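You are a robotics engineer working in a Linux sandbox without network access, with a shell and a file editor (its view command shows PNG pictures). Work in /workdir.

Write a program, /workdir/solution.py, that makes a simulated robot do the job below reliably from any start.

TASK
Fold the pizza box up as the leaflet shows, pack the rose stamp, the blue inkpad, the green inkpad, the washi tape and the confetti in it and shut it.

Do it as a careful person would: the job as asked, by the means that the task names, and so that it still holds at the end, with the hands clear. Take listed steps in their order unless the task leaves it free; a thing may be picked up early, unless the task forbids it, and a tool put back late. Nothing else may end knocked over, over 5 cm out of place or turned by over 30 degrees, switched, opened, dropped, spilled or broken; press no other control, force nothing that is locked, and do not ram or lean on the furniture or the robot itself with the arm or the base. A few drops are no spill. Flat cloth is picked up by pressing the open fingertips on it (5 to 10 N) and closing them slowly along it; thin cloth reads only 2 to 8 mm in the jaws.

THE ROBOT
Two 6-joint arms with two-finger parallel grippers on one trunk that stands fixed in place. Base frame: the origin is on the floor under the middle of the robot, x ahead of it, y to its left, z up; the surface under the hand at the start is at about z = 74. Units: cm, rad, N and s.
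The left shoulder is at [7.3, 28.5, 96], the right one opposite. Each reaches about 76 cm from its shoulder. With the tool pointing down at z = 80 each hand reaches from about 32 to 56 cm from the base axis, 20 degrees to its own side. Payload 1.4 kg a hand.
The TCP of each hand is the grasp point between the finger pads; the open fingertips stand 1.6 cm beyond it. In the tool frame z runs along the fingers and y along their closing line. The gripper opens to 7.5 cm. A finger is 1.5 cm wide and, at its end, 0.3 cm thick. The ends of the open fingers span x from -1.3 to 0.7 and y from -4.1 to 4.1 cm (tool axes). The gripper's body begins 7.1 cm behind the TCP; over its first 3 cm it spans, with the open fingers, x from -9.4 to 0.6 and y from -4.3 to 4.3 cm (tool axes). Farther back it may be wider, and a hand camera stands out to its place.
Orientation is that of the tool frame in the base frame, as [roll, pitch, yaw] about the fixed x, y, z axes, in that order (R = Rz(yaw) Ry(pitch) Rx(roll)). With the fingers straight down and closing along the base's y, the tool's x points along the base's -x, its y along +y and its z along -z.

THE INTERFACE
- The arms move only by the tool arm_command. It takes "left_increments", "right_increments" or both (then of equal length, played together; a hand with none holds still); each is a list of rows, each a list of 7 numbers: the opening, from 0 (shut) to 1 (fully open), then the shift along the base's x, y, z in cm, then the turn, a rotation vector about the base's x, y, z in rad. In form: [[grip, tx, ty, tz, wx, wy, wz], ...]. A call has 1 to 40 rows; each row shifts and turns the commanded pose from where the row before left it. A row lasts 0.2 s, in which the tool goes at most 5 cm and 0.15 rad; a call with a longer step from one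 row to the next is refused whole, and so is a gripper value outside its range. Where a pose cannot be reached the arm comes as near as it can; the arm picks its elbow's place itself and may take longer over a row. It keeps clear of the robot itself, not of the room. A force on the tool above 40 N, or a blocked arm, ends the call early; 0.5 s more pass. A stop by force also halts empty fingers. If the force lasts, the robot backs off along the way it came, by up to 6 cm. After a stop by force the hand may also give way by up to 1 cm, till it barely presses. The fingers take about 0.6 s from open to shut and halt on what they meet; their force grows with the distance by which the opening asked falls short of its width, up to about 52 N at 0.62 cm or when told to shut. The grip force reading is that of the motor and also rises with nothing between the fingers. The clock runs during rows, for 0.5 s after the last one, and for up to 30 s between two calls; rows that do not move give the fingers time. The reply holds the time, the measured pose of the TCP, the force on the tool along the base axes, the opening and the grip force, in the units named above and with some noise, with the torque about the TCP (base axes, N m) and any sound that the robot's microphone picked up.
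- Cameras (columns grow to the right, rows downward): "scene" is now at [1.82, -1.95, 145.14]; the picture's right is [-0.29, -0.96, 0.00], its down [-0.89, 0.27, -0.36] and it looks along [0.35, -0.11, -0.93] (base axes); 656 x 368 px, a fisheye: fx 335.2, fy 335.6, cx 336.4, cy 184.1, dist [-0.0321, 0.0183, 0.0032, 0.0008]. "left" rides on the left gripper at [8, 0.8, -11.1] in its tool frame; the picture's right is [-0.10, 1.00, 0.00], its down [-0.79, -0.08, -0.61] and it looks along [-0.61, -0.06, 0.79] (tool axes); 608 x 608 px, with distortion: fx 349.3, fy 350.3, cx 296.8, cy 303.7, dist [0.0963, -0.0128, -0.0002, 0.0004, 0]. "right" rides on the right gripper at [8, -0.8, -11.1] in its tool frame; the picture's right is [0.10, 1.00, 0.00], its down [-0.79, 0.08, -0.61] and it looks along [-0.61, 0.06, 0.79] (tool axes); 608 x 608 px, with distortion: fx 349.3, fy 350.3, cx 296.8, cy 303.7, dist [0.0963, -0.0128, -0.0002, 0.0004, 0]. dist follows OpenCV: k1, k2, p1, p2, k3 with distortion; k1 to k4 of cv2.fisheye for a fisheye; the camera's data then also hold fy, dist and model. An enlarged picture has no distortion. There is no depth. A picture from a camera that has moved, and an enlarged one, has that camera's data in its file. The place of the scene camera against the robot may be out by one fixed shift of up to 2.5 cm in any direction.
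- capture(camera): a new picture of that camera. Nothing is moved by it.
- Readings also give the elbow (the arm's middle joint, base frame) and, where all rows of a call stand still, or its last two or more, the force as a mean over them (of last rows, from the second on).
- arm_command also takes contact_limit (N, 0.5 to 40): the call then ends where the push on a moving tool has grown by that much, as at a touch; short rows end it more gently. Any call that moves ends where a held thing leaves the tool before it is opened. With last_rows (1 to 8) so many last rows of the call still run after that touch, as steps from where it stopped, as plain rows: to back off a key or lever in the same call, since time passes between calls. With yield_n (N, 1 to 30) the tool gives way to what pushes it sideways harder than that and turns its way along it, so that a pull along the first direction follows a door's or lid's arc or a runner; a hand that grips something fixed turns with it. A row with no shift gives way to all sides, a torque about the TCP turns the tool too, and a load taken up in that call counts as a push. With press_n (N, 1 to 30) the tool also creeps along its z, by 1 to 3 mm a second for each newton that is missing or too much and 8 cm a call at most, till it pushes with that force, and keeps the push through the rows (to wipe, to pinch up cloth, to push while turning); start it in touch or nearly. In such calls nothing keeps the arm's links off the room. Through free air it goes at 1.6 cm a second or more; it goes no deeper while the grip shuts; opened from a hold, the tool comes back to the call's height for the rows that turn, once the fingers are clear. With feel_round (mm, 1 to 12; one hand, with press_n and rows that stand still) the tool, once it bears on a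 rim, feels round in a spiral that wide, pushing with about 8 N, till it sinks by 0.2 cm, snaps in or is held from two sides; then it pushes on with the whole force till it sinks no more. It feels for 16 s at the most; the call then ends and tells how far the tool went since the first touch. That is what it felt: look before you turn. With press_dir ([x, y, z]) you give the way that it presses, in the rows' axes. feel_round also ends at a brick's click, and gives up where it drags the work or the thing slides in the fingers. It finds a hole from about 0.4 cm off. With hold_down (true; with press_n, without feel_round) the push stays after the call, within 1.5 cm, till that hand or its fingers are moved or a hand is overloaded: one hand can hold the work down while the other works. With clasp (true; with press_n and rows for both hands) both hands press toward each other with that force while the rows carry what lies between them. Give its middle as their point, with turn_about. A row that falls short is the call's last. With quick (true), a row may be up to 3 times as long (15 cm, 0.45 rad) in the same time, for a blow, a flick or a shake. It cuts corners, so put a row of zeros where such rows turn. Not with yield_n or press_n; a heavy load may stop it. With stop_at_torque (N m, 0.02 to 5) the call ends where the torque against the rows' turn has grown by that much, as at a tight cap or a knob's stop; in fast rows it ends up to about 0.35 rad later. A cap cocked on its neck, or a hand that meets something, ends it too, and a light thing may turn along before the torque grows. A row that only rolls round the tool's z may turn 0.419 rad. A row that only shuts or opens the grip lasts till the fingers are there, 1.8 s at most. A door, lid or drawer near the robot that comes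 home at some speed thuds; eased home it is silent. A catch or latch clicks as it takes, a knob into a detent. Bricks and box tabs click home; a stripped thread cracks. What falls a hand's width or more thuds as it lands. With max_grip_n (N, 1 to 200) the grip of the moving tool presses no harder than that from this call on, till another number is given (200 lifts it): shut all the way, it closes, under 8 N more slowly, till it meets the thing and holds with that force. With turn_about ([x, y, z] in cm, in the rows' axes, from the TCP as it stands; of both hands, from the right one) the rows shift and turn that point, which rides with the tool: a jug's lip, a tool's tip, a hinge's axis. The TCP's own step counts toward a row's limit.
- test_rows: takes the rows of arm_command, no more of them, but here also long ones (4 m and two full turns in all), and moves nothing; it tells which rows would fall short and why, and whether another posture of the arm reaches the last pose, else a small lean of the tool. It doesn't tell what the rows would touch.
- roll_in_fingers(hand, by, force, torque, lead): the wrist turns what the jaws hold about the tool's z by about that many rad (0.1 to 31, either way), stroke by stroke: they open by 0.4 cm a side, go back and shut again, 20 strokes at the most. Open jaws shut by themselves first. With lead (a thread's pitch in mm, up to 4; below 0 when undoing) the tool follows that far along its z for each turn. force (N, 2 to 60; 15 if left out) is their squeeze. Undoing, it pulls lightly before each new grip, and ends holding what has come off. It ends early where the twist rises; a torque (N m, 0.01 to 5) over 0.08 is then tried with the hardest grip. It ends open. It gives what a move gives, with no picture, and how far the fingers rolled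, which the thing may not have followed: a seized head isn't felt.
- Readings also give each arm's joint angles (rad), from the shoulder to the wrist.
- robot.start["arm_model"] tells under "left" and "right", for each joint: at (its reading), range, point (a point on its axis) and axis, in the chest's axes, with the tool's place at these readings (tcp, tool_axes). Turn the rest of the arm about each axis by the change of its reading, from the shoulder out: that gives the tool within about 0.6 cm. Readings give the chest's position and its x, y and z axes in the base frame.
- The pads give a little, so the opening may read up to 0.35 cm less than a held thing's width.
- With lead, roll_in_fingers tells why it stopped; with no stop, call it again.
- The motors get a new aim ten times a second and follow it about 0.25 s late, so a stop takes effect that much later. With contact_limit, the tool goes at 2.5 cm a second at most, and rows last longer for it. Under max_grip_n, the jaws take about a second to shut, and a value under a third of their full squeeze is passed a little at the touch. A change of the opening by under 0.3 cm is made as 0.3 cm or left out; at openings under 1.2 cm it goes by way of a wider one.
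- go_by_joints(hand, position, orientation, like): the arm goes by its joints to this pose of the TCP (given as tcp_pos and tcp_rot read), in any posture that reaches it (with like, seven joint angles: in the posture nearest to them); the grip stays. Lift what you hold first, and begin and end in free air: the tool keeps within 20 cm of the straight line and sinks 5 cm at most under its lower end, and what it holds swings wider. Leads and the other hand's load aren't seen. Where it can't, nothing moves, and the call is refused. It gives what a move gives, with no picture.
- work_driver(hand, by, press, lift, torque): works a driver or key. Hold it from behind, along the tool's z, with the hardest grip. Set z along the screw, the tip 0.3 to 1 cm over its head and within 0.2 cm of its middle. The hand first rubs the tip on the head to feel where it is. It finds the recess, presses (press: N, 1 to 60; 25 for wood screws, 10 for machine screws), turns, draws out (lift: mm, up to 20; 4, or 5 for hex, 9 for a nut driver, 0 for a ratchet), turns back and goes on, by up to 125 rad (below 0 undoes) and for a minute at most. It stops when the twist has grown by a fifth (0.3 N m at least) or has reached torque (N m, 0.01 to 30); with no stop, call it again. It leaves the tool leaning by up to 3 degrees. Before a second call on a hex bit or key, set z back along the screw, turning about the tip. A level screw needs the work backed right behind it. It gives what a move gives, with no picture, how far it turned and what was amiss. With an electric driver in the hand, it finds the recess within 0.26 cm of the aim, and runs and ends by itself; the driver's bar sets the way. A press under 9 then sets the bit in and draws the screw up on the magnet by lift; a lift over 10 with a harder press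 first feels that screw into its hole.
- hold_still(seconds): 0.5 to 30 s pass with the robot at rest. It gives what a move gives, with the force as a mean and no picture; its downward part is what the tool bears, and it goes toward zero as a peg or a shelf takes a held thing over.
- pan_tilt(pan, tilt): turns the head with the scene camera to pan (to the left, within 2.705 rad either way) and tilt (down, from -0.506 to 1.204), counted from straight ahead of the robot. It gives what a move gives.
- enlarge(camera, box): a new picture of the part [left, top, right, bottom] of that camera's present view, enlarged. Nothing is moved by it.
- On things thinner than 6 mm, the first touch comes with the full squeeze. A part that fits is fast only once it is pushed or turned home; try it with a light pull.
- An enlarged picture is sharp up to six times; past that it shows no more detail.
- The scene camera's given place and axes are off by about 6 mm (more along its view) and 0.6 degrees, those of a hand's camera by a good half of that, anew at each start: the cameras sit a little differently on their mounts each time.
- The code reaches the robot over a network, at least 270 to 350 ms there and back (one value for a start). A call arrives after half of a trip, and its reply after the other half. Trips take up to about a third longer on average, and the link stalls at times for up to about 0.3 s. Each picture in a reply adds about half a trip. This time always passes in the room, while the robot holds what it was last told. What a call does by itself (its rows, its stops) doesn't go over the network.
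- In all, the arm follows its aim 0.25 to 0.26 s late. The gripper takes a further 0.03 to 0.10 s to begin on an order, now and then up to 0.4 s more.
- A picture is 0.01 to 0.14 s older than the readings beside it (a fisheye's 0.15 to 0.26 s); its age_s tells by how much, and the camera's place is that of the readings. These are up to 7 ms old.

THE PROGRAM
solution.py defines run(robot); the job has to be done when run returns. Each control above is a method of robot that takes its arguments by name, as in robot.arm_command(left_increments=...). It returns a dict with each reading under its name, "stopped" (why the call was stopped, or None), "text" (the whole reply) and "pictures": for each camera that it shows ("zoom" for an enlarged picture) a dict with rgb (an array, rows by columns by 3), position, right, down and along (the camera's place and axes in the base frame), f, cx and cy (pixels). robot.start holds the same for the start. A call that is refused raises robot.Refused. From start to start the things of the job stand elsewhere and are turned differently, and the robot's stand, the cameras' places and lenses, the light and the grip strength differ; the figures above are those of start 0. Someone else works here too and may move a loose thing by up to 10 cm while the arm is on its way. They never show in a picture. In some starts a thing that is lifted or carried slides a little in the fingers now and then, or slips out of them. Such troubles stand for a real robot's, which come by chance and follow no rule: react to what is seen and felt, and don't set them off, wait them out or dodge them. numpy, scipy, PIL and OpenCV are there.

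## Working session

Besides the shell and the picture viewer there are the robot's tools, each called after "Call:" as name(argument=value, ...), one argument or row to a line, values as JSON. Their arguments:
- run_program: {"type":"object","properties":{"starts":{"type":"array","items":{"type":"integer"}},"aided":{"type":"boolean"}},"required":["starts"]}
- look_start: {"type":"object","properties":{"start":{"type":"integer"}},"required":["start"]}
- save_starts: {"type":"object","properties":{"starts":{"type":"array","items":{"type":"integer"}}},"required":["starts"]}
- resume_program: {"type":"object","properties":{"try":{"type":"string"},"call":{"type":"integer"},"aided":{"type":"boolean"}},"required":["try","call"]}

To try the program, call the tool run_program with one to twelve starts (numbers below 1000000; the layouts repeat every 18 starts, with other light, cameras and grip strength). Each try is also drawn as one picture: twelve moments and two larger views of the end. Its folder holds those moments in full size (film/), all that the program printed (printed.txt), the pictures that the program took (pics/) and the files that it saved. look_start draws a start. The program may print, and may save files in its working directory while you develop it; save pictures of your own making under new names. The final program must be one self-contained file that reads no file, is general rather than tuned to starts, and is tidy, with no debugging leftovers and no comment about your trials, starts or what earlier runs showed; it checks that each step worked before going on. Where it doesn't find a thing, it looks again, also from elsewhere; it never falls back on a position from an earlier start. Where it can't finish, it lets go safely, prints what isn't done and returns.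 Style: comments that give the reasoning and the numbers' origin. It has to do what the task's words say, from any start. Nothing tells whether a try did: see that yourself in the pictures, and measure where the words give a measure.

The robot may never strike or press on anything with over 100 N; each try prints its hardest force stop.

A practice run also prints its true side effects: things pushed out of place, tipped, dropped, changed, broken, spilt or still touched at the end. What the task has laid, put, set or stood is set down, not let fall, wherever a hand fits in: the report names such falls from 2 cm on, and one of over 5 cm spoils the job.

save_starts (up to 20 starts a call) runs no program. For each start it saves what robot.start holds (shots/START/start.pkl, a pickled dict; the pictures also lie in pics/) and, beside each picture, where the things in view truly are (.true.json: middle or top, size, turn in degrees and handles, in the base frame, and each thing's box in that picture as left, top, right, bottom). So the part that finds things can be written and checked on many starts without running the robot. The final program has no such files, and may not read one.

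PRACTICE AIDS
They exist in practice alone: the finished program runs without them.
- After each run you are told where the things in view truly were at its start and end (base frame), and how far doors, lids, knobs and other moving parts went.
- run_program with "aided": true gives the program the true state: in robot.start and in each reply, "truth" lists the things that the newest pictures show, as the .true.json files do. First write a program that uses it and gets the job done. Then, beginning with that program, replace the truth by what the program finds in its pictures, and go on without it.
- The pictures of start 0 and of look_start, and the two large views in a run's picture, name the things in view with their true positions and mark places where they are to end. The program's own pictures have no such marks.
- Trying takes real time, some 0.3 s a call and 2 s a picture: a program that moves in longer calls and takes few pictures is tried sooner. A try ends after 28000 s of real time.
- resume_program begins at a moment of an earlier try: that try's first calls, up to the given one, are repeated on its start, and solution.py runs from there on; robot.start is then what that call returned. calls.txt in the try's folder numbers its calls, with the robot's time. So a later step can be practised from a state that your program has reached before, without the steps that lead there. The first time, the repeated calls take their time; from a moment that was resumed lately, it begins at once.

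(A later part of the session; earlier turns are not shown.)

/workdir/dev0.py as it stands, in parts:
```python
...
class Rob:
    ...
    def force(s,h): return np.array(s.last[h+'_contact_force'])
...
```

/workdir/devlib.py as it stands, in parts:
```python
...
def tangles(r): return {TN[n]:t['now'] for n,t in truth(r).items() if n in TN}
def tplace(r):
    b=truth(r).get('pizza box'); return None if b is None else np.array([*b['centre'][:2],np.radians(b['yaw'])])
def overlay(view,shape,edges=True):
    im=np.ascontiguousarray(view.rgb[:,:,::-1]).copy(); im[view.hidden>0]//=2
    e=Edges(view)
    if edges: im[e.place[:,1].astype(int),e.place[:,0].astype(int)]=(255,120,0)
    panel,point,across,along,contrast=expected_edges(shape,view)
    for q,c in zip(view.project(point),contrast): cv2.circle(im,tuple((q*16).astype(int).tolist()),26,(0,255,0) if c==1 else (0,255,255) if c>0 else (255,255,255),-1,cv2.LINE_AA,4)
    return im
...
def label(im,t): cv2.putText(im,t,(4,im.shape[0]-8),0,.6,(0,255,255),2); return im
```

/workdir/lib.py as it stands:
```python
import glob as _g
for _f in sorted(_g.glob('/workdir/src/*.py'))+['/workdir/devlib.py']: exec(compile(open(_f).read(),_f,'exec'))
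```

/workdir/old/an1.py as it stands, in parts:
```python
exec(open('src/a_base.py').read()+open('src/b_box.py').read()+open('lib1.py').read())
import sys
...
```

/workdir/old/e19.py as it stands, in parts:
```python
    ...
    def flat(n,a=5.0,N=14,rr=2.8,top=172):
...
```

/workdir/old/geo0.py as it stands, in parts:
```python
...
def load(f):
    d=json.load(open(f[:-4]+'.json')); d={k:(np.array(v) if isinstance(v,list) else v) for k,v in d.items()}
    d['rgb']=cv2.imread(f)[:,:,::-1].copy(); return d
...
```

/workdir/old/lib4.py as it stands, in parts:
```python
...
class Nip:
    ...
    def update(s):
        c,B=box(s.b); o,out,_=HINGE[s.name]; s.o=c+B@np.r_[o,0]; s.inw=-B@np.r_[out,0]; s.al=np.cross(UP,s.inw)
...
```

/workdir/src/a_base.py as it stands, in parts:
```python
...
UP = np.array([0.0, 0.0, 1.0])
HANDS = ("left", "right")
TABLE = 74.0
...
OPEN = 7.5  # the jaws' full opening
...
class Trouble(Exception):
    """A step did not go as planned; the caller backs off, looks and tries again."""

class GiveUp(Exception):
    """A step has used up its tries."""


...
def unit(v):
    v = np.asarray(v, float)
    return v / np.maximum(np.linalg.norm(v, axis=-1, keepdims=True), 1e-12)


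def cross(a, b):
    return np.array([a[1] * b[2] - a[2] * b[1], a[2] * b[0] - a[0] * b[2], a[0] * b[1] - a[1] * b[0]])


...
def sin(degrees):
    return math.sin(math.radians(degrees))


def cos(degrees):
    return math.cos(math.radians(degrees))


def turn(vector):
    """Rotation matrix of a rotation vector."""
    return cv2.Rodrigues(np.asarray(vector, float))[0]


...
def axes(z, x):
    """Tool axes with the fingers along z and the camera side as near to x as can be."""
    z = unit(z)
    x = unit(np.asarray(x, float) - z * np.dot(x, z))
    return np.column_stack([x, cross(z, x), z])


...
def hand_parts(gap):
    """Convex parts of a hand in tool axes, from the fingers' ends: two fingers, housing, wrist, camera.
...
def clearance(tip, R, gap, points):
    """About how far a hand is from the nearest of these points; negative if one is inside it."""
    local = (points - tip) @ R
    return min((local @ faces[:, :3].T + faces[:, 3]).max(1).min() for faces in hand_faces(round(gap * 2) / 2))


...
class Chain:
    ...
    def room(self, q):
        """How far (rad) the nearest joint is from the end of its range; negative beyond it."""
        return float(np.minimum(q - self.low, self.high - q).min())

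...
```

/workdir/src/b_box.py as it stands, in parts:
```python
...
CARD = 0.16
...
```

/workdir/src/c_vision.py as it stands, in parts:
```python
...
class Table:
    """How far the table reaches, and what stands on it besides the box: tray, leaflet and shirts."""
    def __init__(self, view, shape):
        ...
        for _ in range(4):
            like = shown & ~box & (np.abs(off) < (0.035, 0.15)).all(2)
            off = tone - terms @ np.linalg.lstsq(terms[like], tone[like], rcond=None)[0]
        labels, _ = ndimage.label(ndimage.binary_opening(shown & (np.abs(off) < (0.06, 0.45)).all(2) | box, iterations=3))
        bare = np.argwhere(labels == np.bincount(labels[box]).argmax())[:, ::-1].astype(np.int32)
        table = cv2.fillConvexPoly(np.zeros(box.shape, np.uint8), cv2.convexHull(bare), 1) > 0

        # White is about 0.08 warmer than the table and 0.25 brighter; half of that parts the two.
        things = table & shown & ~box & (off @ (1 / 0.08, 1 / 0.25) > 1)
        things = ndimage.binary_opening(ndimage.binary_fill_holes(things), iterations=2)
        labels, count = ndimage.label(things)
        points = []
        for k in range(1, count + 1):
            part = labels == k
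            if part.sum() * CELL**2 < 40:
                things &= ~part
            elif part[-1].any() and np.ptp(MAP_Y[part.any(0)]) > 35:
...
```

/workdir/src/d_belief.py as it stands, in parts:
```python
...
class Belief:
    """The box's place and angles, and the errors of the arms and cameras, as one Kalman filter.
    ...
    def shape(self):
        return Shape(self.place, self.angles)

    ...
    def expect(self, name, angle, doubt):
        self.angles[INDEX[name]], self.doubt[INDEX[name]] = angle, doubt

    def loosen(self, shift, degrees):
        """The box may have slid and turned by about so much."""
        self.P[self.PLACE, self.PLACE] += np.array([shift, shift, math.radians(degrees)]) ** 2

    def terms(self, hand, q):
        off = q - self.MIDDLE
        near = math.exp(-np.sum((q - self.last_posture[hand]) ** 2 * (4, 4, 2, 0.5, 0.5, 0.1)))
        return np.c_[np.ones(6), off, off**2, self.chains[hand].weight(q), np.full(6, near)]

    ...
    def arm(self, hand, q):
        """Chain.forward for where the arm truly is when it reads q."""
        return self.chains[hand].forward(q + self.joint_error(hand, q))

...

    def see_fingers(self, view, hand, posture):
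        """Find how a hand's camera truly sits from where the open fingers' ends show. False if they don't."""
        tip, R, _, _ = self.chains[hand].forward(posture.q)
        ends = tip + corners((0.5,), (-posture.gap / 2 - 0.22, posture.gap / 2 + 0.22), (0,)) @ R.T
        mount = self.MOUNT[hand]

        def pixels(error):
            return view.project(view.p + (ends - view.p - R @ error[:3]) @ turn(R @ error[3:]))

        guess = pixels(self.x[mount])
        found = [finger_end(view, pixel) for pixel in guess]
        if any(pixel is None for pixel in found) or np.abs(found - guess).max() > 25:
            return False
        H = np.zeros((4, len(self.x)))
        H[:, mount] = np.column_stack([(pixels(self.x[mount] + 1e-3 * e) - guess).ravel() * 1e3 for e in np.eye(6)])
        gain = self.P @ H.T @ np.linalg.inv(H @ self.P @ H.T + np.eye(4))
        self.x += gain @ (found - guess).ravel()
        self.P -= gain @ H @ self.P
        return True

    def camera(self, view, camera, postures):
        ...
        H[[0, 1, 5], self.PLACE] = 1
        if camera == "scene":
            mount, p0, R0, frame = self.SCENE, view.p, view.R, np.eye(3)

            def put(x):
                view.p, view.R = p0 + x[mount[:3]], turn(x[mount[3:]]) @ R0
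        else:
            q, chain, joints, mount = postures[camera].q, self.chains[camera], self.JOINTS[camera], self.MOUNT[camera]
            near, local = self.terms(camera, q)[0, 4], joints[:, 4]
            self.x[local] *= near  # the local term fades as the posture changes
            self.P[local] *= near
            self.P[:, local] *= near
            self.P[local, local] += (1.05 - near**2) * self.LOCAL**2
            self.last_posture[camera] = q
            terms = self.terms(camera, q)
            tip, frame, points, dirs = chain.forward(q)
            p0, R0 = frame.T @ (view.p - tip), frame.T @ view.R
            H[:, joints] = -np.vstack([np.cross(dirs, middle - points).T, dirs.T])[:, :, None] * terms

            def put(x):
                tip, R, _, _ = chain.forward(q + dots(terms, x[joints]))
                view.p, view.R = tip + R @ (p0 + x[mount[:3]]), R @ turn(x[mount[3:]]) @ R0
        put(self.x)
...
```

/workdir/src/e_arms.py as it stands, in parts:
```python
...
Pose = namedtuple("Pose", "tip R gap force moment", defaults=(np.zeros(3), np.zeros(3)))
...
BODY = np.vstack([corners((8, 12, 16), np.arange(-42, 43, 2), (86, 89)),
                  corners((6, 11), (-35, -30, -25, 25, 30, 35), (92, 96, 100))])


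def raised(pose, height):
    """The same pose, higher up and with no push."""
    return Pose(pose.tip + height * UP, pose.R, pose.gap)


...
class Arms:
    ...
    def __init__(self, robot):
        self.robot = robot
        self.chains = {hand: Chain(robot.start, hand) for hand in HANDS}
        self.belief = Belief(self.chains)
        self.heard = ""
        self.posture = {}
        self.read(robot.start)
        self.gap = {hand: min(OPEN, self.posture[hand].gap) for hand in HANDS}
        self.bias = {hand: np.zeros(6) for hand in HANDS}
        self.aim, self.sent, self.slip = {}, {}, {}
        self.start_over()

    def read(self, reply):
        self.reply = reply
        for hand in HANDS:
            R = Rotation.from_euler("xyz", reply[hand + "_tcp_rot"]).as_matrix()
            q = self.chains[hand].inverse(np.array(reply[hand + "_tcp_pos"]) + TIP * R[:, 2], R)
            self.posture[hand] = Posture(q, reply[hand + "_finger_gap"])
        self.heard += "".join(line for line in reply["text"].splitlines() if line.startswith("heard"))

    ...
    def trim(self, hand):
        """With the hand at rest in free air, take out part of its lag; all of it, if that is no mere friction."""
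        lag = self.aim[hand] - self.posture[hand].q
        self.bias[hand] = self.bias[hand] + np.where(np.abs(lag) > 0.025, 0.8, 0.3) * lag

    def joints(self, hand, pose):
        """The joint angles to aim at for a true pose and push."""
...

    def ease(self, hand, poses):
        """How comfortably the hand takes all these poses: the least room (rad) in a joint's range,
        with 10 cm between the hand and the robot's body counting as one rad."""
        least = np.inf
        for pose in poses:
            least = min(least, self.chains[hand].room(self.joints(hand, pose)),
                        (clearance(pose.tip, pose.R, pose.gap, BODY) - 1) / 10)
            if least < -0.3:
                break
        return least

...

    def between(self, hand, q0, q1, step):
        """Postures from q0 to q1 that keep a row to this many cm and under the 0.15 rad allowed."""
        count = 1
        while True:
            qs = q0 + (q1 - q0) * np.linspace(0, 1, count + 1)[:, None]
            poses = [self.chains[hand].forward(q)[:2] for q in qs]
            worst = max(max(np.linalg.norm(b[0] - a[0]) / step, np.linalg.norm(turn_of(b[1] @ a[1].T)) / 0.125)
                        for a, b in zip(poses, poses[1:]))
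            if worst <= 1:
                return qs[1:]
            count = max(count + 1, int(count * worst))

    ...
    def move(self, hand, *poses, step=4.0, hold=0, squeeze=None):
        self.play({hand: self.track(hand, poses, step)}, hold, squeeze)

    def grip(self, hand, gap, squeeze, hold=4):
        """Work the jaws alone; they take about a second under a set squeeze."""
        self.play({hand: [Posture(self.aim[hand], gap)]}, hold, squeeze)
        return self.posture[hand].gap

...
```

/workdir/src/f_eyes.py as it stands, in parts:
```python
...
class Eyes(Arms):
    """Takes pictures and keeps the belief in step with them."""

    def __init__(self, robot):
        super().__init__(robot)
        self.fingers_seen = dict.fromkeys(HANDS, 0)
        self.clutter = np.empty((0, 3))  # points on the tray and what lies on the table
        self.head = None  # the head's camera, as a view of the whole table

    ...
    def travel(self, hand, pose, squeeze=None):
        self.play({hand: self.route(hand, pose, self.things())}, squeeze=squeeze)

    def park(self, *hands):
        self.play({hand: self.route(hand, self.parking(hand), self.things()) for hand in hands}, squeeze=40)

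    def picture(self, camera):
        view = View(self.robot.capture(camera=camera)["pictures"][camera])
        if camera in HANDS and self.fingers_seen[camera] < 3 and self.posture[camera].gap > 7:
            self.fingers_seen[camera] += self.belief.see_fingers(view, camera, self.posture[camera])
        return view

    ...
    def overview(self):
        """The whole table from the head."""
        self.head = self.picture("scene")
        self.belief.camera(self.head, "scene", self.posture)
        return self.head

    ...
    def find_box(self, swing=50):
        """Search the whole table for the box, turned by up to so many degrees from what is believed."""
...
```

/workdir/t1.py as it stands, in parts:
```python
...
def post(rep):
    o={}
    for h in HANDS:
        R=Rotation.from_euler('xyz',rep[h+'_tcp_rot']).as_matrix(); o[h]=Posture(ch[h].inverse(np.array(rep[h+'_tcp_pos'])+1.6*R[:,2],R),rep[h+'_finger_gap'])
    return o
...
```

View /workdir/w/m.png

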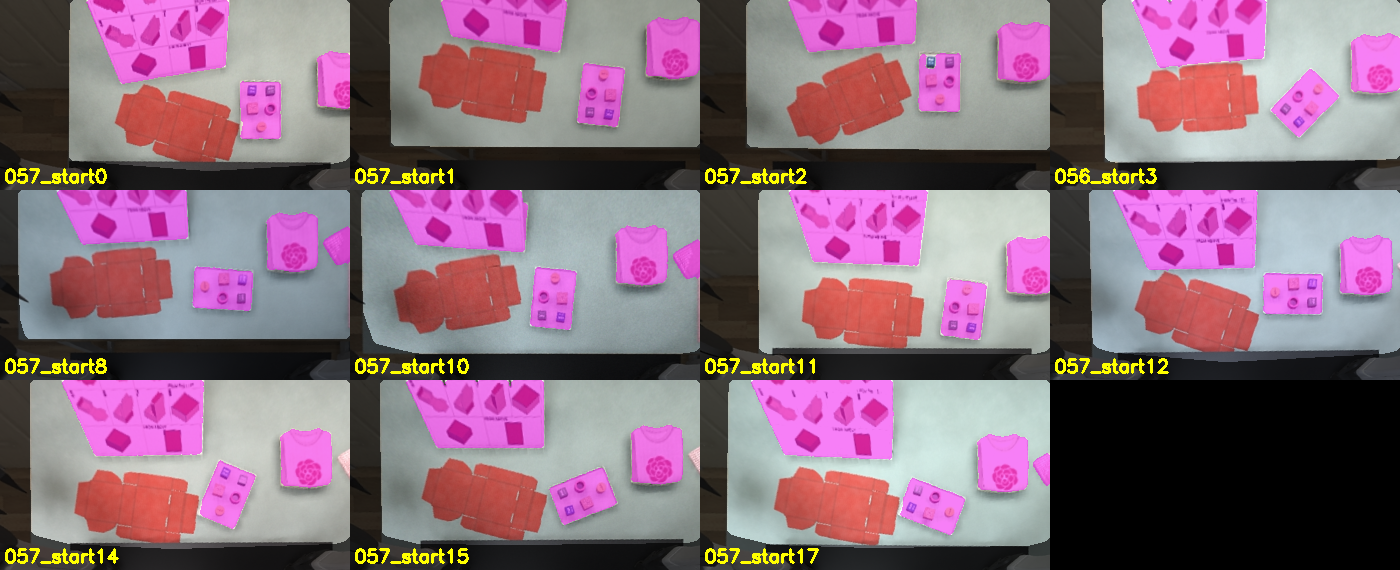

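```bash
cd /workdir && python3 - <<'E'
s=open('src/c_vision.py').read()
s=s.replace("things = table & shown & ~box & (off @ (1 / 0.08, 1 / 0.25) > 1)","things = table & shown & ~box & (np.abs(off[..., 0]) / 0.08 + off[..., 1] / 0.25 > 1)")
open('src/c_vision.py','w').write(s)

s=open('src/d_belief.py').read()
s=s.replace('''    def see_fingers(self''','''    def take_in(self, H, surprise, noise):
        """The Kalman step for a measurement that depends on the state by H."""
        gain = self.P @ H.T @ np.linalg.inv(H @ self.P @ H.T + noise**2 * np.eye(len(H)))
        self.x += gain @ surprise
        self.P -= gain @ H @ self.P

    def arrive(self, hand, q):
        """The arm is in a new posture, so the local part of its error has partly faded."""
        near, local = self.terms(hand, q)[0, 4], self.JOINTS[hand][:, 4]
        self.x[local] *= near
        self.P[local] *= near
        self.P[:, local] *= near
        self.P[local, local] += (1.05 - near**2) * self.LOCAL**2
        self.last_posture[hand] = q

    def touch(self, hand, q, point, height):
        """This point of a hand is known to lie at this height."""
        _, _, points, dirs = self.arm(hand, q)
        self.arrive(hand, q)
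        H = np.zeros((1, len(self.x)))
        H[0, self.JOINTS[hand]] = np.cross(dirs, point - points)[:, 2:] * self.terms(hand, q)
        self.take_in(H, [height - point[2]], 0.08)

    def see_fingers(self''')
s=s.replace('''        gain = self.P @ H.T @ np.linalg.inv(H @ self.P @ H.T + np.eye(4))
        self.x += gain @ (found - guess).ravel()
        self.P -= gain @ H @ self.P
''','''        self.take_in(H, (found - guess).ravel(), 1.0)
''')
s=s.replace('''            near, local = self.terms(camera, q)[0, 4], joints[:, 4]
            self.x[local] *= near  # the local term fades as the posture changes
            self.P[local] *= near
            self.P[:, local] *= near
            self.P[local, local] += (1.05 - near**2) * self.LOCAL**2
            self.last_posture[camera] = q
''','''            self.arrive(camera, q)
''')
open('src/d_belief.py','w').write(s)
E
grep -n "def touch" -A8 src/d_belief.py | head -3; for r in 043 049 050 051 052 053; do echo "## $r"; grep -v "^CHECK\|^ *$" runs/${r}_start16/printed.txt | cut -c1-175 | sed 's/box \[[^]]*\]//; s/LS=.. //; s/RS=.. //; s/LBE=.. //;s/RBE=.. //' | tail -n +1 | head -22 | (if [ $r = 043 ] || [ $r = 049 ] || [ $r = 050 ]; then head -0; else cat; fi); done
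```

```text
81:    def touch(self, hand, q, point, height):
82-        """This point of a hand is known to lie at this height."""
83-        _, _, points, dirs = self.arm(hand, q)
## 043
## 049
## 050
## 051
front wall [(np.float64(75.29408318987502), 1)]
resync right t 1187.4 p [38.5  -2.47 78.72] err [-0.15 -0.05 -0.34] rerr [-0.11  0.46  0.  ] F [ 0.1  0.1 -1. ] gap 2.31
off [4.49 6.  ] [2.1 0.3] [-14.1    3.54] [ 0.1 -1. ] [40.3, 13.1, 74.1] -1.0 t0  BW=90 LID=61 FL=48 LW=87 RW=93
above [4.48 6.01] [ 1.2 -0.4] [-8.03 12.14] [-0.9  1.3] [40.3, 13.0, 74.1] -1.0 t0 FW=90 WT=84 BW=90 LID=61 FL=48 LW=87 RW=93
g 61 55 [4.47 6.01] [ 0.3 -0.3] [-7.53 10.85] [-0.2  1.1] [40.3, 13.0, 74.1] -1.0 t0  BW=90 LID=61 FL=48 LW=87 RW=93
g 62 70 [4.46 6.01] [ 0.2 -1.5] [-7.05 10.04] [-0.9  2.3] [40.3, 13.0, 74.1] -1.0 t0  BW=90 LID=61 FL=60 LW=87 RW=93
g 64 85 [4.47 6.01] [ 1.4 -0.3] [-6.41  9.09] [-1.9  1. ] [40.3, 13.3, 74.1] -1.0 t0  BW=90 LID=63 FL=71 LW=87 RW=93
g 64 98 [4.47 5.99] [ 1.9 -0.1] [-5.9   8.64] [-2.7  1. ] [40.3, 13.4, 74.1] -1.0 t0  BW=90 LID=63 FL=81 LW=87 RW=93
g 70 103 [4.62 5.9 ] [ 1.8 -0.5] [-5.67  7.37] [-2.5  1.4] [40.3, 13.4, 74.1] -1.0 t0  BW=88 LID=70 FL=87 LW=87 RW=93
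## 052
front wall [(np.float64(68.26749958549277), 1)]
g (-5.0, 7.5) [4.46 5.79] [2.  0.4] [-4.76  8.03] [-4.1  2.8] [40.3, 13.4, 74.1] -1.0 t0  BW=85 LID=70 FL=103 LW=87
g (-4.6, 7.3) [4.47 5.79] [2.1 0.3] [-4.42  7.94] [-3.7  0.8] [40.4, 13.4, 74.1] -1.0 t0  BW=85 LID=70 FL=111 LW=87
g (-4.8, 6.6) [4.47 5.79] [ 1.3 -0.5] [-4.43  7.42] [-1.8  1.4] [40.4, 13.4, 74.1] -1.0 t0  BW=85 LID=70 FL=112 LW=87 RW=93
## 053
front wall [(np.float64(73.17017906276014), 1)]
80 [4.2  5.71] [2.7 4. ] [-4.59  7.05] [-1.8  0.8] [40.6, 13.4, 74.1] -1.0 t0  BW=88 LID=74 FL=123 LW=87 RW=93
g (-5.3, 6.4) [4.31 5.67] [2.  3.7] [-4.86  6.82] [-1.   0.5] [40.6, 13.5, 74.1] -1.0 t0  BW=87 LID=76 FL=112 LW=87
g (-5.9, 6.2) [4.36 5.64] [2.  1.6] [-5.49  6.46] [0.3 0.7] [40.6, 13.6, 74.1] -1.0 t0  BW=87 LID=77 FL=97 LW=87
g (-6.5, 6.2) [4.35 5.63] [1.3 1.9] [-5.91  6.4 ] [ 1.6 -1. ] [40.6, 13.5, 74.1] -1.0 t0  BW=87 LID=77 FL=94 LW=87
84 [4.09 5.05] [1.  1.1] [-5.93  6.37] [ 1.7 -0.4] [40.4, 13.4, 74.1] -1.0 t0  BW=87 LID=84 FL=93 LW=88
g3 [4.07 5.05] [1.  1.8] [-11.65  11.74] [ 1.4 -1.8] [40.4, 13.4, 74.1] -1.0 t0  BW=87 LID=84 FL=93 LW=88
87 [4.11 4.71] [-0.2  2.7] [-11.67  11.64] [ 0.5 -0.2] [40.4, 13.4, 74.1] -1.0 t0  BW=87 LID=88 FL=90 LW=88
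90 [4.1  4.57] [0.5 1.2] [-11.67  11.64] [ 1.4 -0.7] [40.3, 13.4, 74.1] -1.0 t0  BW=88 LID=91 FL=88 LW=88
press [4.36 4.18] [0.8 7. ] [-11.67  11.65] [ 0.6 -0.5] [40.0, 13.6, 74.1] -1.0 t0  BW=88 LID=95 FL=85 LW=88
free [4.42 6.  ] [-0.6 -1. ] [-11.68  11.65] [ 0.7 -0.6] [39.9, 13.6, 74.1] -1.0 t0  BW=88 LID=95 FL=85 LW=88
free [4.54 7.31] [ 0.  -1.4] [-11.68  11.65] [-0.2 -0.5] [39.9, 13.6, 74.1] -1.0 t0  BW=88 LID=95 FL=85 LW=88
free [ 4.63 10.41] [-0.7 -3. ] [-11.68  11.66] [ 0.  -1.3] [39.9, 13.6, 74.1] -1.0 t0  BW=88 LID=95 FL=85 LW=88
free [15.84 20.41] [ 0.5 -0.8] [-11.69  11.66] [ 0.9 -1.1] [39.9, 13.6, 74.1] -1.0 t0  BW=88 LID=95 FL=85 LW=88
wait [15.84 20.45] [-0.1  0.2] [-11.71  11.69] [-0.1 -1.2] [39.9, 13.6, 74.1] -1.0 t0  BW=88 LID=95 FL=85 LW=88
```

```bash
cd /workdir && python3 - <<'E'
s=open('src/e_arms.py').read()
s=s.replace('''        self.heard = ""
''','''        self.clutter = np.empty((0, 3))  # points on the leaflet, the tray and all else on the table
        self.heard = ""
''')
a=s.index('    def ease(self'); b=s.index('    def between(')
s=s[:a]+'''    def ease(self, hand, poses, avoid=NOTHING):
        """How comfortably the hand takes all these poses: the least room (rad) in a joint's range,
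        with 10 cm of space round the hand counting as one rad."""
        least = np.inf
        for pose in poses:
            near = self.clutter[np.abs(self.clutter - pose.tip).max(1) < 20]
            bulk = pose.tip + np.vstack(hand_parts(pose.gap)[2:]) @ pose.R.T
            space = min(clearance(*pose[:3], BODY) - 1, clearance(*pose[:3], np.vstack([near, avoid])),
                        bulk[:, 2].min() - TABLE)
            least = min(least, self.chains[hand].room(self.joints(hand, pose)), space / 10)
            if least < -0.3:
                break
        return least

    def choose(self, hand, options, poses_for, avoid=NOTHING, enough=0.1):
        """The first option whose poses the hand takes with ease, or else the one that comes nearest."""
        tried = []
        for option in options:
            tried.append((self.ease(hand, poses_for(option), avoid), option))
            if tried[-1][0] > enough:
                break
        self.last_ease, option = max(tried, key=lambda pair: pair[0])
        return option

'''+s[b:]
s=s.replace('''def raised(pose''','''NOTHING = np.array([[0.0, 0.0, -100.0]])  # a point that is in no hand's way


def raised(pose''').replace('96, 100))])\n\n\nNOTHING','96, 100))])\nNOTHING')
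open('src/e_arms.py','w').write(s)
s=open('src/f_eyes.py').read()
s=s.replace('''        self.clutter = np.empty((0, 3))  # points on the tray and what lies on the table
''','''        self.table = None
''')
s=s.rstrip('\n')+'''

    def survey(self, swing=50):
        """With the arms out of the way, find the box and map what else is on the table."""
        self.park(*HANDS)
        for pan, tilt in self.HEAD_POSES:
            self.read(self.robot.pan_tilt(pan=pan, tilt=tilt))
            self.read(self.robot.hold_still(seconds=0.5))
            if self.find_box(swing):
                self.table = Table(self.overview(), self.belief.shape())
                self.clutter = self.table.points
                return
            self.belief.doubt = np.maximum(2 * self.belief.doubt, 3)
            swing = 180
        raise GiveUp("the box can't be found")

    def see(self, hand):
        """Fit the box to a picture from a hand at rest; if it isn't where it was, search near there."""
        view = self.picture(hand)
        p, R = view.p, view.R
        for _ in range(2):
            if self.belief.see(view, hand, self.posture):
                return True
            view.p, view.R = p, R
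            self.belief.loosen(2, 6)
        return False

    def look(self, hand):
        self.trim(hand)
        if not self.see(hand):
            raise Lost(f"the {hand} hand doesn't see the box where it should be")

    def get_bearings(self):
        """Each hand looks at the blank from a few sides, which shows most of its arm's errors."""
        for hand, rolls in (("left", (0, 70, -70)), ("right", (0, 50, -50))):
            middle = np.array([*self.belief.place[:2], TABLE])
            outward = unit((middle - self.chains[hand].points[0]) * (1, 1, 0))

            def pose(roll, back, lean):
                camera = turn(math.radians(roll) * UP) @ -outward
                return Pose(middle - back * outward + 3 * camera + 12 * UP, axes(sin(lean) * outward - cos(lean) * UP, camera), OPEN)

            options = [(back, lean) for back in (0, 5, 10, 15) for lean in (0, 20, 35)]
            for roll in rolls:
                self.travel(hand, pose(roll, *self.choose(hand, options, lambda o: [pose(roll, *o)], enough=0.2)))
                self.look(hand)
            self.park(hand)


'''
s=s.replace('''    def __init__(self, robot):''','''    HEAD_POSES = ((0.15, 1.1), (0.4, 1.05), (-0.15, 1.15))  # pan and tilt; the first shows the whole work

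    def __init__(self, robot):''')
open('src/f_eyes.py','w').write(s)
s=open('src/a_base.py').read()
s=s.replace('''class GiveUp''','''class Lost(Trouble):
    """The box is not where it was believed to be."""


class GiveUp''')
open('src/a_base.py','w').write(s)
E
cat > src/g_section.py <<'E'
# ---------------------------------------------------------------- poses at a crease

WIDE = 7.4  # the opening used for work, just short of the jaws' stop

# For each crease that is worked on: its middle, the way to the card's middle, and the panel's width.
SECTIONS = {
    "sideL": ((-8.13, 0), (1, 0), 5.17), "sideR": ((8.13, 0), (-1, 0), 5.17),
    "wingL": ((-7.66, 20.4), (1, 0), 4.49), "wingR": ((7.66, 20.4), (-1, 0), 4.49),
    "flap": ((0, 25.4), (0, -1), 4.55), "front": ((0, -7.06), (0, 1), 5.17), "back": ((0, 7.06), (0, -1), 5.14),
}


def ray(angle):
    """In a section: the way along a panel that is folded up by this angle."""
    return np.array([-cos(angle), sin(angle)])


def face(angle):
    """In a section: the way that such a panel's inner face looks."""
    return np.array([sin(angle), cos(angle)])


def along_panels(*panels, off=0.0):
    """In a section: the end of a chain of (length, crease angle), off the last panel to its inner side."""
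    point, total = np.array([0, CARD / 2]), 0.0
    for length, angle in panels:
        total += angle
        point = point + length * ray(total)
    return point + off * face(total)


def in_box(place, u, v, z=0.0):
    return (place[0], place[1], TABLE) + turn(place[2] * UP) @ (u, v, z)


class Section:
    """The upright plane across a crease, in which a fold is planned: x runs inward from the crease, z up.

    The jaws close within that plane, with an inner and an outer finger. The hand's camera points
    to one side along the crease; the hand may lean that way, and work off the crease's middle."""

    def __init__(self, place, name, side=1, lean=0.0, shift=0.0):
        middle, inward, self.width = SECTIONS[name]
        self.plane = np.array([turn(place[2] * UP) @ (*inward, 0), UP])
        self.along = side * cross(UP, self.plane[0])
        self.origin = in_box(place, *middle) + shift * self.along
        self.lean = lean

    def jaws(self, tilt, gap, inner=None, outer=None, on_inner=(0, 0), on_outer=(0, 0), shut=False):
        """The pose with one finger's end at a given point and the hand tilted inward by so many
        degrees, each finger pushing with a given force. Shut, the jaws squeeze what keeps that gap."""
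        half = face(90 + tilt) * gap / 2
        middle = inner - half if outer is None else outer + half
        down = -ray(90 + tilt) @ self.plane
        tip = self.origin + middle @ self.plane - 0.5 * abs(sin(self.lean)) * down  # its corner leads
        R = axes(cos(self.lean) * down - sin(self.lean) * self.along, self.along)
        a, b = on_inner @ self.plane, on_outer @ self.plane
        return Pose(tip, R, 0.0 if shut else gap, a + b, cross(half @ self.plane, a - b))

    def span(self, inner, outer, **pushes):
        """The pose with the two fingers' ends at these points."""
        x, z = np.subtract(inner, outer)
        return self.jaws(-math.degrees(math.atan2(z, x)), min(math.hypot(x, z), WIDE), inner=inner, **pushes)

    def fingers(self, pose, gap):
        """Where the inner and the outer finger's end are in a pose."""
        x, z = -self.plane @ pose.R[:, 2]
        middle, half = self.plane @ (pose.tip - self.origin), face(90 + math.degrees(math.atan2(x, z))) * gap / 2
        return middle + half, middle - half


E
cat > src/h_crease.py <<'E'
# ---------------------------------------------------------------- breaking creases

class Creaser(Eyes):
    """Slides the box about, and breaks the creases of panels that lie flat on the table.

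    The card springs back: folded to an angle, it stays at about 0.6 of it less 7 degrees. So a
    panel that is to stand upright has to be folded nearly flat onto its neighbour first."""

    def approach(self, hand, name, strokes, styles, height=6.0):
        """Choose the style (side, lean, shift, and what else the strokes take) in which the hand works
        at a crease most easily, hover over the first stroke and look. Gives the section as now seen."""
        def section(style):
            return Section(self.belief.place, name, *style[:3])

        style = self.choose(hand, styles, lambda style: strokes(section(style), *style[3:]))
        self.hover(hand, lambda: raised(strokes(section(style), *style[3:])[0], height))
        return (section(style), *style[3:])

    def hover(self, hand, pose_now):
        """Go to a pose that depends on the box's place, and look; again if that showed it elsewhere."""
        for _ in range(3):
            self.travel(hand, pose_now(), squeeze=40)
            self.look(hand)
            if np.linalg.norm(pose_now().tip - self.pose(hand).tip) < 1.5:
                return
        raise Trouble(f"the {hand} hand doesn't get over its work")

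    def land(self, hand, pose):
        """Come down gently on the card or table, learn its height from the touch, then press in full."""
        share = 4 / np.linalg.norm(pose.force)
        self.move(hand, raised(pose, 1.2), step=2)
        self.move(hand, pose._replace(force=share * pose.force, moment=share * pose.moment), step=0.4, hold=1)
        tip = self.pose(hand).tip
        self.note("touch", tip - pose.tip)
        if abs(tip[2] - pose.tip[2]) > 0.9:
            raise Trouble(f"the {hand} hand met no surface where it should have")
        self.belief.touch(hand, self.posture[hand].q, tip, pose.tip[2])
        self.move(hand, pose, hold=1)

    def take_off(self, hand, pose, height=7.0):
        """Ease off a pressing pose before rising, so that nothing is dragged along."""
        self.move(hand, raised(pose, 0.6), raised(pose, height), step=3)

    def drag(self, goal):
        """Press two fingertips on the bottom and draw the box to a place (x, y, yaw)."""
        def strokes(side, lean):
            place = self.belief.place
            return [Section(place + t * (goal - place), "front", side, lean).jaws(
                0, WIDE, inner=(7.06 + WIDE / 2, CARD), on_inner=(0, -5), on_outer=(0, -5)) for t in np.linspace(0, 1, 5)]

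        style = self.choose("left", [(1, lean) for lean in (0, 15, 30)], lambda style: strokes(*style))
        self.hover("left", lambda: raised(strokes(*style)[0], 7))
        poses = strokes(*style)
        self.land("left", poses[0])
        self.note("drag", goal - self.belief.place)
        way = unit((*(goal - self.belief.place)[:2], 0))
        self.move("left", *[pose._replace(force=pose.force + 3 * way) for pose in poses[1:]], step=1.2, hold=1)
        self.take_off("left", poses[-1])
        self.belief.x[:3] = goal
        self.belief.loosen(2, 8)
        self.look("left")

    @staticmethod
    def styles(*extras):
        """Ways to hold the hand at a crease, the plainest first; extras are tried at each of them."""
        return [(side, lean, 0.0, *extra) for extra in extras or [()] for lean in (0, 12, -12, 24, -24) for side in (1, -1)]

    def lift(self, name, tilts):
        """Raise a flat panel's edge a little. One finger pins the card at the crease, the other
        closes on the panel's cut edge, and the hand tilts about the pinning finger."""
        def strokes(cut, tilt):
            return [cut.jaws(-1.7, WIDE, inner=(1.3, CARD), on_inner=(0, -14), on_outer=(0, -1)),
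                    cut.jaws(tilt, 4.5, inner=(0, CARD), on_inner=(0, -15))]

        cut, tilt = self.approach("left", name, strokes, self.styles(*zip(tilts)))
        self.land("left", strokes(cut, tilt)[0])
        gap = self.grip("left", 0, 8, hold=5)
        self.note("lift", gap, cut.fingers(self.pose("left"), gap), tilt, cut.lean)
        x = cut.fingers(self.pose("left"), gap)[0][0]
        caught = gap > 3
        if caught:
            self.move("left", *[cut.jaws(t, gap, inner=(x, CARD), on_inner=(0, -15), shut=True) for t in np.linspace(0, tilt, 5)])
            self.note("lifted", self.posture["left"].gap)
            self.belief.expect(name, max(self.belief.angle(name), 0.5 * tilt), 6)
        self.move("left", cut.jaws(tilt * caught, gap, inner=(x, CARD + 0.5), shut=True))
        self.grip("left", WIDE, 40, hold=3)
        self.move("left", cut.jaws(tilt * caught / 2, WIDE, inner=(x, 7)))
        self.belief.loosen(0.5, 2)

    @staticmethod
    def astride(cut, angle, tilt, gap, depth, back=0.0, shut=False):
        """The outer finger reaches this far past the edge of a panel at an angle, and stands back from it."""
        x, z = along_panels((cut.width, angle)) - depth * ray(90 + tilt) - back * face(90 + tilt)
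        return cut.jaws(tilt, gap, outer=(x, max(z, 0.25)), shut=shut)

    def take_edge(self, name, strokes_after, styles):
        """Take a panel whose edge is off the table between the jaws. They lean outward, so that
        the outer finger gets under the edge and the panel stands up as they shut."""
        def depth(cut, tilt):
            return np.clip((cut.width * sin(self.belief.angle(name)) - 0.3) / cos(tilt), 1.2, 2.0)

        def strokes(cut, tilt, *more):
            return [self.astride(cut, self.belief.angle(name), tilt, 6, depth(cut, tilt), 1),
                    *strokes_after(cut, depth(cut, tilt), *more)]

        cut, tilt, *more = self.approach("left", name, strokes, styles, height=5)
        angle, deep = self.belief.angle(name), depth(cut, tilt)
        between = min(angle - tilt, 80)  # the angle between the panel and the pads

        def gap(between):
            return deep * cos(between) / sin(between) + 0.2

        self.move("left", self.astride(cut, angle, tilt, 6, -0.5, 1), self.astride(cut, angle, tilt, 6, deep, 1),
                  self.astride(cut, angle, tilt, min(gap(between) + 1, 6), deep, 0.4), step=1.5)
        closing = [self.astride(cut, b + tilt, tilt, gap(b), deep) for b in np.linspace(between, 62, 4) if between < 62]
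        self.move("left", *closing, self.astride(cut, 78 + tilt, tilt, 0.5, deep, shut=True),
                  self.astride(cut, 90 + tilt, tilt, CARD, deep, shut=True), step=1, hold=3)
        self.belief.loosen(0.7, 3)
        self.note("pinch", self.posture["left"].gap, tilt, more, cut.lean)
        if not 0.07 < self.posture["left"].gap < 0.5:
            raise Trouble("the jaws missed the card")
        return (cut, deep, tilt, *more)

    def bend(self, name):
        """Take a raised panel by its edge and fold it some 35 degrees past upright."""
        def strokes(cut, depth, tilt):
            return [self.astride(cut, 90 + tilt, tilt, CARD, depth)]

        styles = self.styles((-20, 38), (-12, 38), (-20, 32), (-12, 32), (-8, 27))
        cut, depth, start, tilt = self.take_edge(name, strokes, styles)
        self.move("left", *[self.astride(cut, 90 + t, t, CARD, depth, shut=True) for t in np.linspace(start, tilt, 7)[1:]])
        self.note("bent")
        self.belief.expect(name, 0.6 * (90 + tilt) - 10, 8)
        self.move("left", self.astride(cut, 90 + tilt, tilt, 4, depth, 2), hold=2)
        self.move("left", self.astride(cut, 110, 20, 5, depth - 1, 2.5), self.astride(cut, 90, 0, 5, depth - 5, 2.5))
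        self.belief.loosen(1, 4)

    def nip(self, name, angle, force):
        """Fold a standing panel nearly flat. The inner finger pins the card just beyond where the
        panel's edge will come down, and the outer one closes in and presses the panel over."""
        def reach(cut):
            return float(np.clip(WIDE - 0.6 - cut.width * cos(self.belief.angle(name)), 3.0, cut.width + 0.1))

        def pressing(cut, pin, angle, push):
            outer = along_panels((0.57 * pin, angle), off=-CARD / 2)
            push = push * face(angle)
            return cut.span((pin, 0.3), outer, on_inner=(-push[0], -14 - push[1]), on_outer=push)

        def opened(cut, pin, tilt):
            return cut.jaws(tilt, WIDE - (tilt - 8) / 10 * pin / 5, inner=(pin, 0.2), on_inner=(0, -14))

        def strokes(cut):
            return [opened(cut, reach(cut), 8), pressing(cut, reach(cut), 120, 0)]

        cut, = self.approach("left", name, strokes, self.styles(), height=7)
        pin = reach(cut)
        angle = min(angle, 165 - 10 * (cut.width - pin))  # else the edge would meet the inner finger
        self.land("left", opened(cut, pin, 8))
        way = [opened(cut, pin, tilt) for tilt in (8, 14, 21, 27)] + [pressing(cut, pin, 120, 0), pressing(cut, pin, 138, 1)]
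        self.move("left", *way[1:], pressing(cut, pin, angle - 8, force / 2), hold=1)
        self.move("left", pressing(cut, pin, angle, force), hold=2)
        self.note("nip", pin, angle, force, cut.lean)
        self.belief.expect(name, 0.6 * angle - 10, 7)
        self.move("left", pressing(cut, pin, 150, 0), *way[::-1])
        self.take_off("left", way[0])
        self.belief.loosen(0.5, 2)

    def inspect(self, name):
        """Look at a panel from outside and along its crease, where its angle shows best."""
        def strokes(cut):
            return [cut.jaws(0, WIDE, inner=(1.3, CARD))]

        self.approach("left", name, strokes, self.styles(), height=8)
        return self.belief.angle(name)

    def crease(self, name, least):
        """Work on a panel till it stands by itself at this angle or more."""
        lifts = nips = 0
        for _ in range(14):
            try:
                angle = self.inspect(name)
                self.note("angle", name, angle)
                if angle >= least:
                    return
                if angle < 16:
                    self.lift(name, (25,) if lifts == 0 else (40, 33, 27))
                    lifts += 1
                elif angle < 48:
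                    self.bend(name)
                else:
                    self.nip(name, 163 + 3 * nips, 6 + nips)
                    nips += 1
            except Trouble as trouble:
                self.belief.expect(name, self.belief.angle(name), 20)
                self.recover(trouble)
        raise GiveUp(f"the crease of the {name} doesn't hold")

    def let_go(self):
        """Open the jaws a little and draw the hands up from whatever they are at."""
        for hand in HANDS:
            here = self.pose(hand)
            if here.tip[2] < TABLE + 9:
                gap = min(WIDE, self.posture[hand].gap + 2)
                try:
                    self.move(hand, here._replace(gap=gap), hold=2, squeeze=40)
                    self.move(hand, raised(here._replace(gap=gap), TABLE + 9 - here.tip[2]), step=2)
                except Trouble as trouble:
                    print(f"while letting go: {trouble}")

    def recover(self, trouble):
        print(f"trying again: {trouble}")
        self.belief.loosen(1, 4)
        self.let_go()
        if isinstance(trouble, Lost):
            self.survey()

    def note(self, *what):
        pass


E
cat >> devlib.py <<'E'
def _f(x):
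    if isinstance(x,(float,np.floating)): return f'{x:.2f}'.rstrip('0').rstrip('.')
    if isinstance(x,(np.ndarray,list,tuple)): return '['+' '.join(_f(y) for y in x)+']'
    return str(x)
LAST={}
def _note(s,*what):
    T=tangles(s.reply); LAST.update(T); p=tplace(s.reply)
    print(f"{s.reply['time']:.0f}",' '.join(_f(w) for w in what),'|',' '.join(f'{k}={a:.0f}' for k,a in LAST.items() if k in FOCUS),'' if p is None else _f(np.round(p*[1,1,57.3],1)))
FOCUS=set()
Creaser.note=_note
_pic=Eyes.picture
def _picture(s,camera):
    rb=s.robot; cap=rb.capture
    class W:
        def capture(_,**k):
            r=cap(**k); s.reply=dict(s.reply,truth=r.get('truth',[])); return r
    s.robot=W()
    try: return _pic(s,camera)
    finally: s.robot=rb
Eyes.picture=_picture
_see=Belief.see; SEES=[]
def _bsee(b,view,camera,post):
    prior=(b.x.copy(),b.P.copy(),b.angles.copy(),b.doubt.copy(),dict(b.last_posture)); raw=(view.p.copy(),view.R.copy())
    ok=_see(b,view,camera,post); j=JOB[0]; T=tangles(j.reply); p=tplace(j.reply)
    err={k:round(b.angle(k)-a) for k,a in T.items() if abs(b.angle(k)-a)>5}
    n=len(SEES); SEES.append(1)
    if not ok or err or VERBOSE: print(f'   see#{n} {camera} {ok} {_f(np.round(b.fit))}',err or '', '' if p is None else _f(np.round((b.place-p)*[1,1,57.3],1)))
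    cv2.imwrite(f'see{n:03d}.jpg',label(overlay(view,b.shape()),f'{n} {camera} {ok}'),[cv2.IMWRITE_JPEG_QUALITY,80])
    pickle.dump(dict(prior=prior,raw=raw,view={k:v for k,v in view.__dict__.items() if k not in('rgb','hidden')},png=cv2.imencode('.png',view.rgb)[1],camera=camera,post={h:tuple(q) for h,q in post.items()},angles=T,place=p),open(f'see{n:03d}.pkl','wb'))
    return ok
JOB=[]; VERBOSE=False
def devjob(robot,cls):
    Belief.see=_bsee; j=cls(robot); JOB.append(j)
    pickle.dump({k:v for k,v in robot.start.items() if k!='pictures'},open('start.pkl','wb')); return j
E
cat > t4.py <<'E'
from lib import *
class Stop(Exception): pass
class Rb:
    Refused=Exception
    start=pickle.load(open('shots/3/start.pkl','rb'))
j=Creaser(Rb())
def hov(hand,p): raise Stop
j.hover=hov
def ev(f):
    try: f()
    except Stop: return j.last_ease
for nm in ('sideL','sideR','wingL','wingR','flap'):
  for lab,ang,f in (('lift',0,lambda:j.lift(nm,(33,))),('bend',20,lambda:j.bend(nm)),('nip',65,lambda:j.nip(nm,163,6))):
    j.belief.expect(nm,ang,1); out=[]
    for y in (8,15,22,29):
        row=[]
        for x in (34,36,38,40,42,44):
            j.belief.x[:3]=x,y,0; row.append(f'{100*ev(f):3.0f}')
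        out.append(' '.join(row))
    print(f'{nm:6}{lab:5}',' | '.join(out))
E
time python3 t4.py
```

```text
sideL lift   -2  18  34  42  38  30 |  -0  18  34  42  49  42 |  -2  18  34  42  54  48 |  -0  18  34  42  54  51
sideL bend   -4   9  15  13  15  24 |   0   9  11  13  15  16 |  -3   9  12  11  13  11 |   0   9  20  14  22  15
sideL nip    38  44  36  27  16  22 |  38  53  47  40  32  22 |  38  56  53  46  39  31 |  38  56  55  49  42  35
sideR lift   54  54  54  11  13  14 |  22  23  25  26  27  27 |  39  40  40  41  41  41 |  52  54  54  54  54  54
sideR bend   15  23  21  14  24  23 |  14  14  15  12  22  25 |  28  19  14  28  15  18 |  28  19  38  28  15  19
sideR nip    56  56  56  56  56  11 |  16  19  21  23  25  26 |  35  40  40  41  41  41 |  35  43  51  56  56  56
wingL lift    2  22  34  47  54  49 |   2  22  34  42  43  43 |  18  10  13  16  19  21 |  43  54  54  48  41  33
wingL bend    1  12  14  14  22  15 |   2  12  14  15  11  16 |  20  12  14  14  14  14 |  20  13  19  10  15  17
wingL nip    42  56  54  48  41  33 |  42  43  43  43  41  33 |  16  18  20  22  24  25 |  53  46  39  31  21  24
wingR lift   50  54  54  54  54  54 |  54  54  54  54  54  54 |  54  54  54  54  54  42 |  54  54  54  53  27  19
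wingR bend   31  24  14  34  23  28 |  29  21  14  30  17  21 |  22  11  11  17  19  13 |  26  13  18  22  22  26
wingR nip    33  41  49  56  56  56 |  41  49  56  56  56  56 |  56  56  56  56  56  56 |  56  56  56  56  56  56
flap  lift   54  54  54  54  54  54 |  54  54  54  54  54  54 |  54  54  54  54  54  54 |  54  54  54  54  54  54
flap  bend   60  60  60  60  60  58 |  60  60  60  60  54  48 |  56  52  47  42  35  27 |  36  30  24  14  44  37
flap  nip    56  56  56  56  56  56 |  56  56  56  56  56  56 |  56  56  56  56  56  56 |  56  56  56  56  56  56
real	0m2.261s
user	0m2.387s
sys	0m0.056s
```

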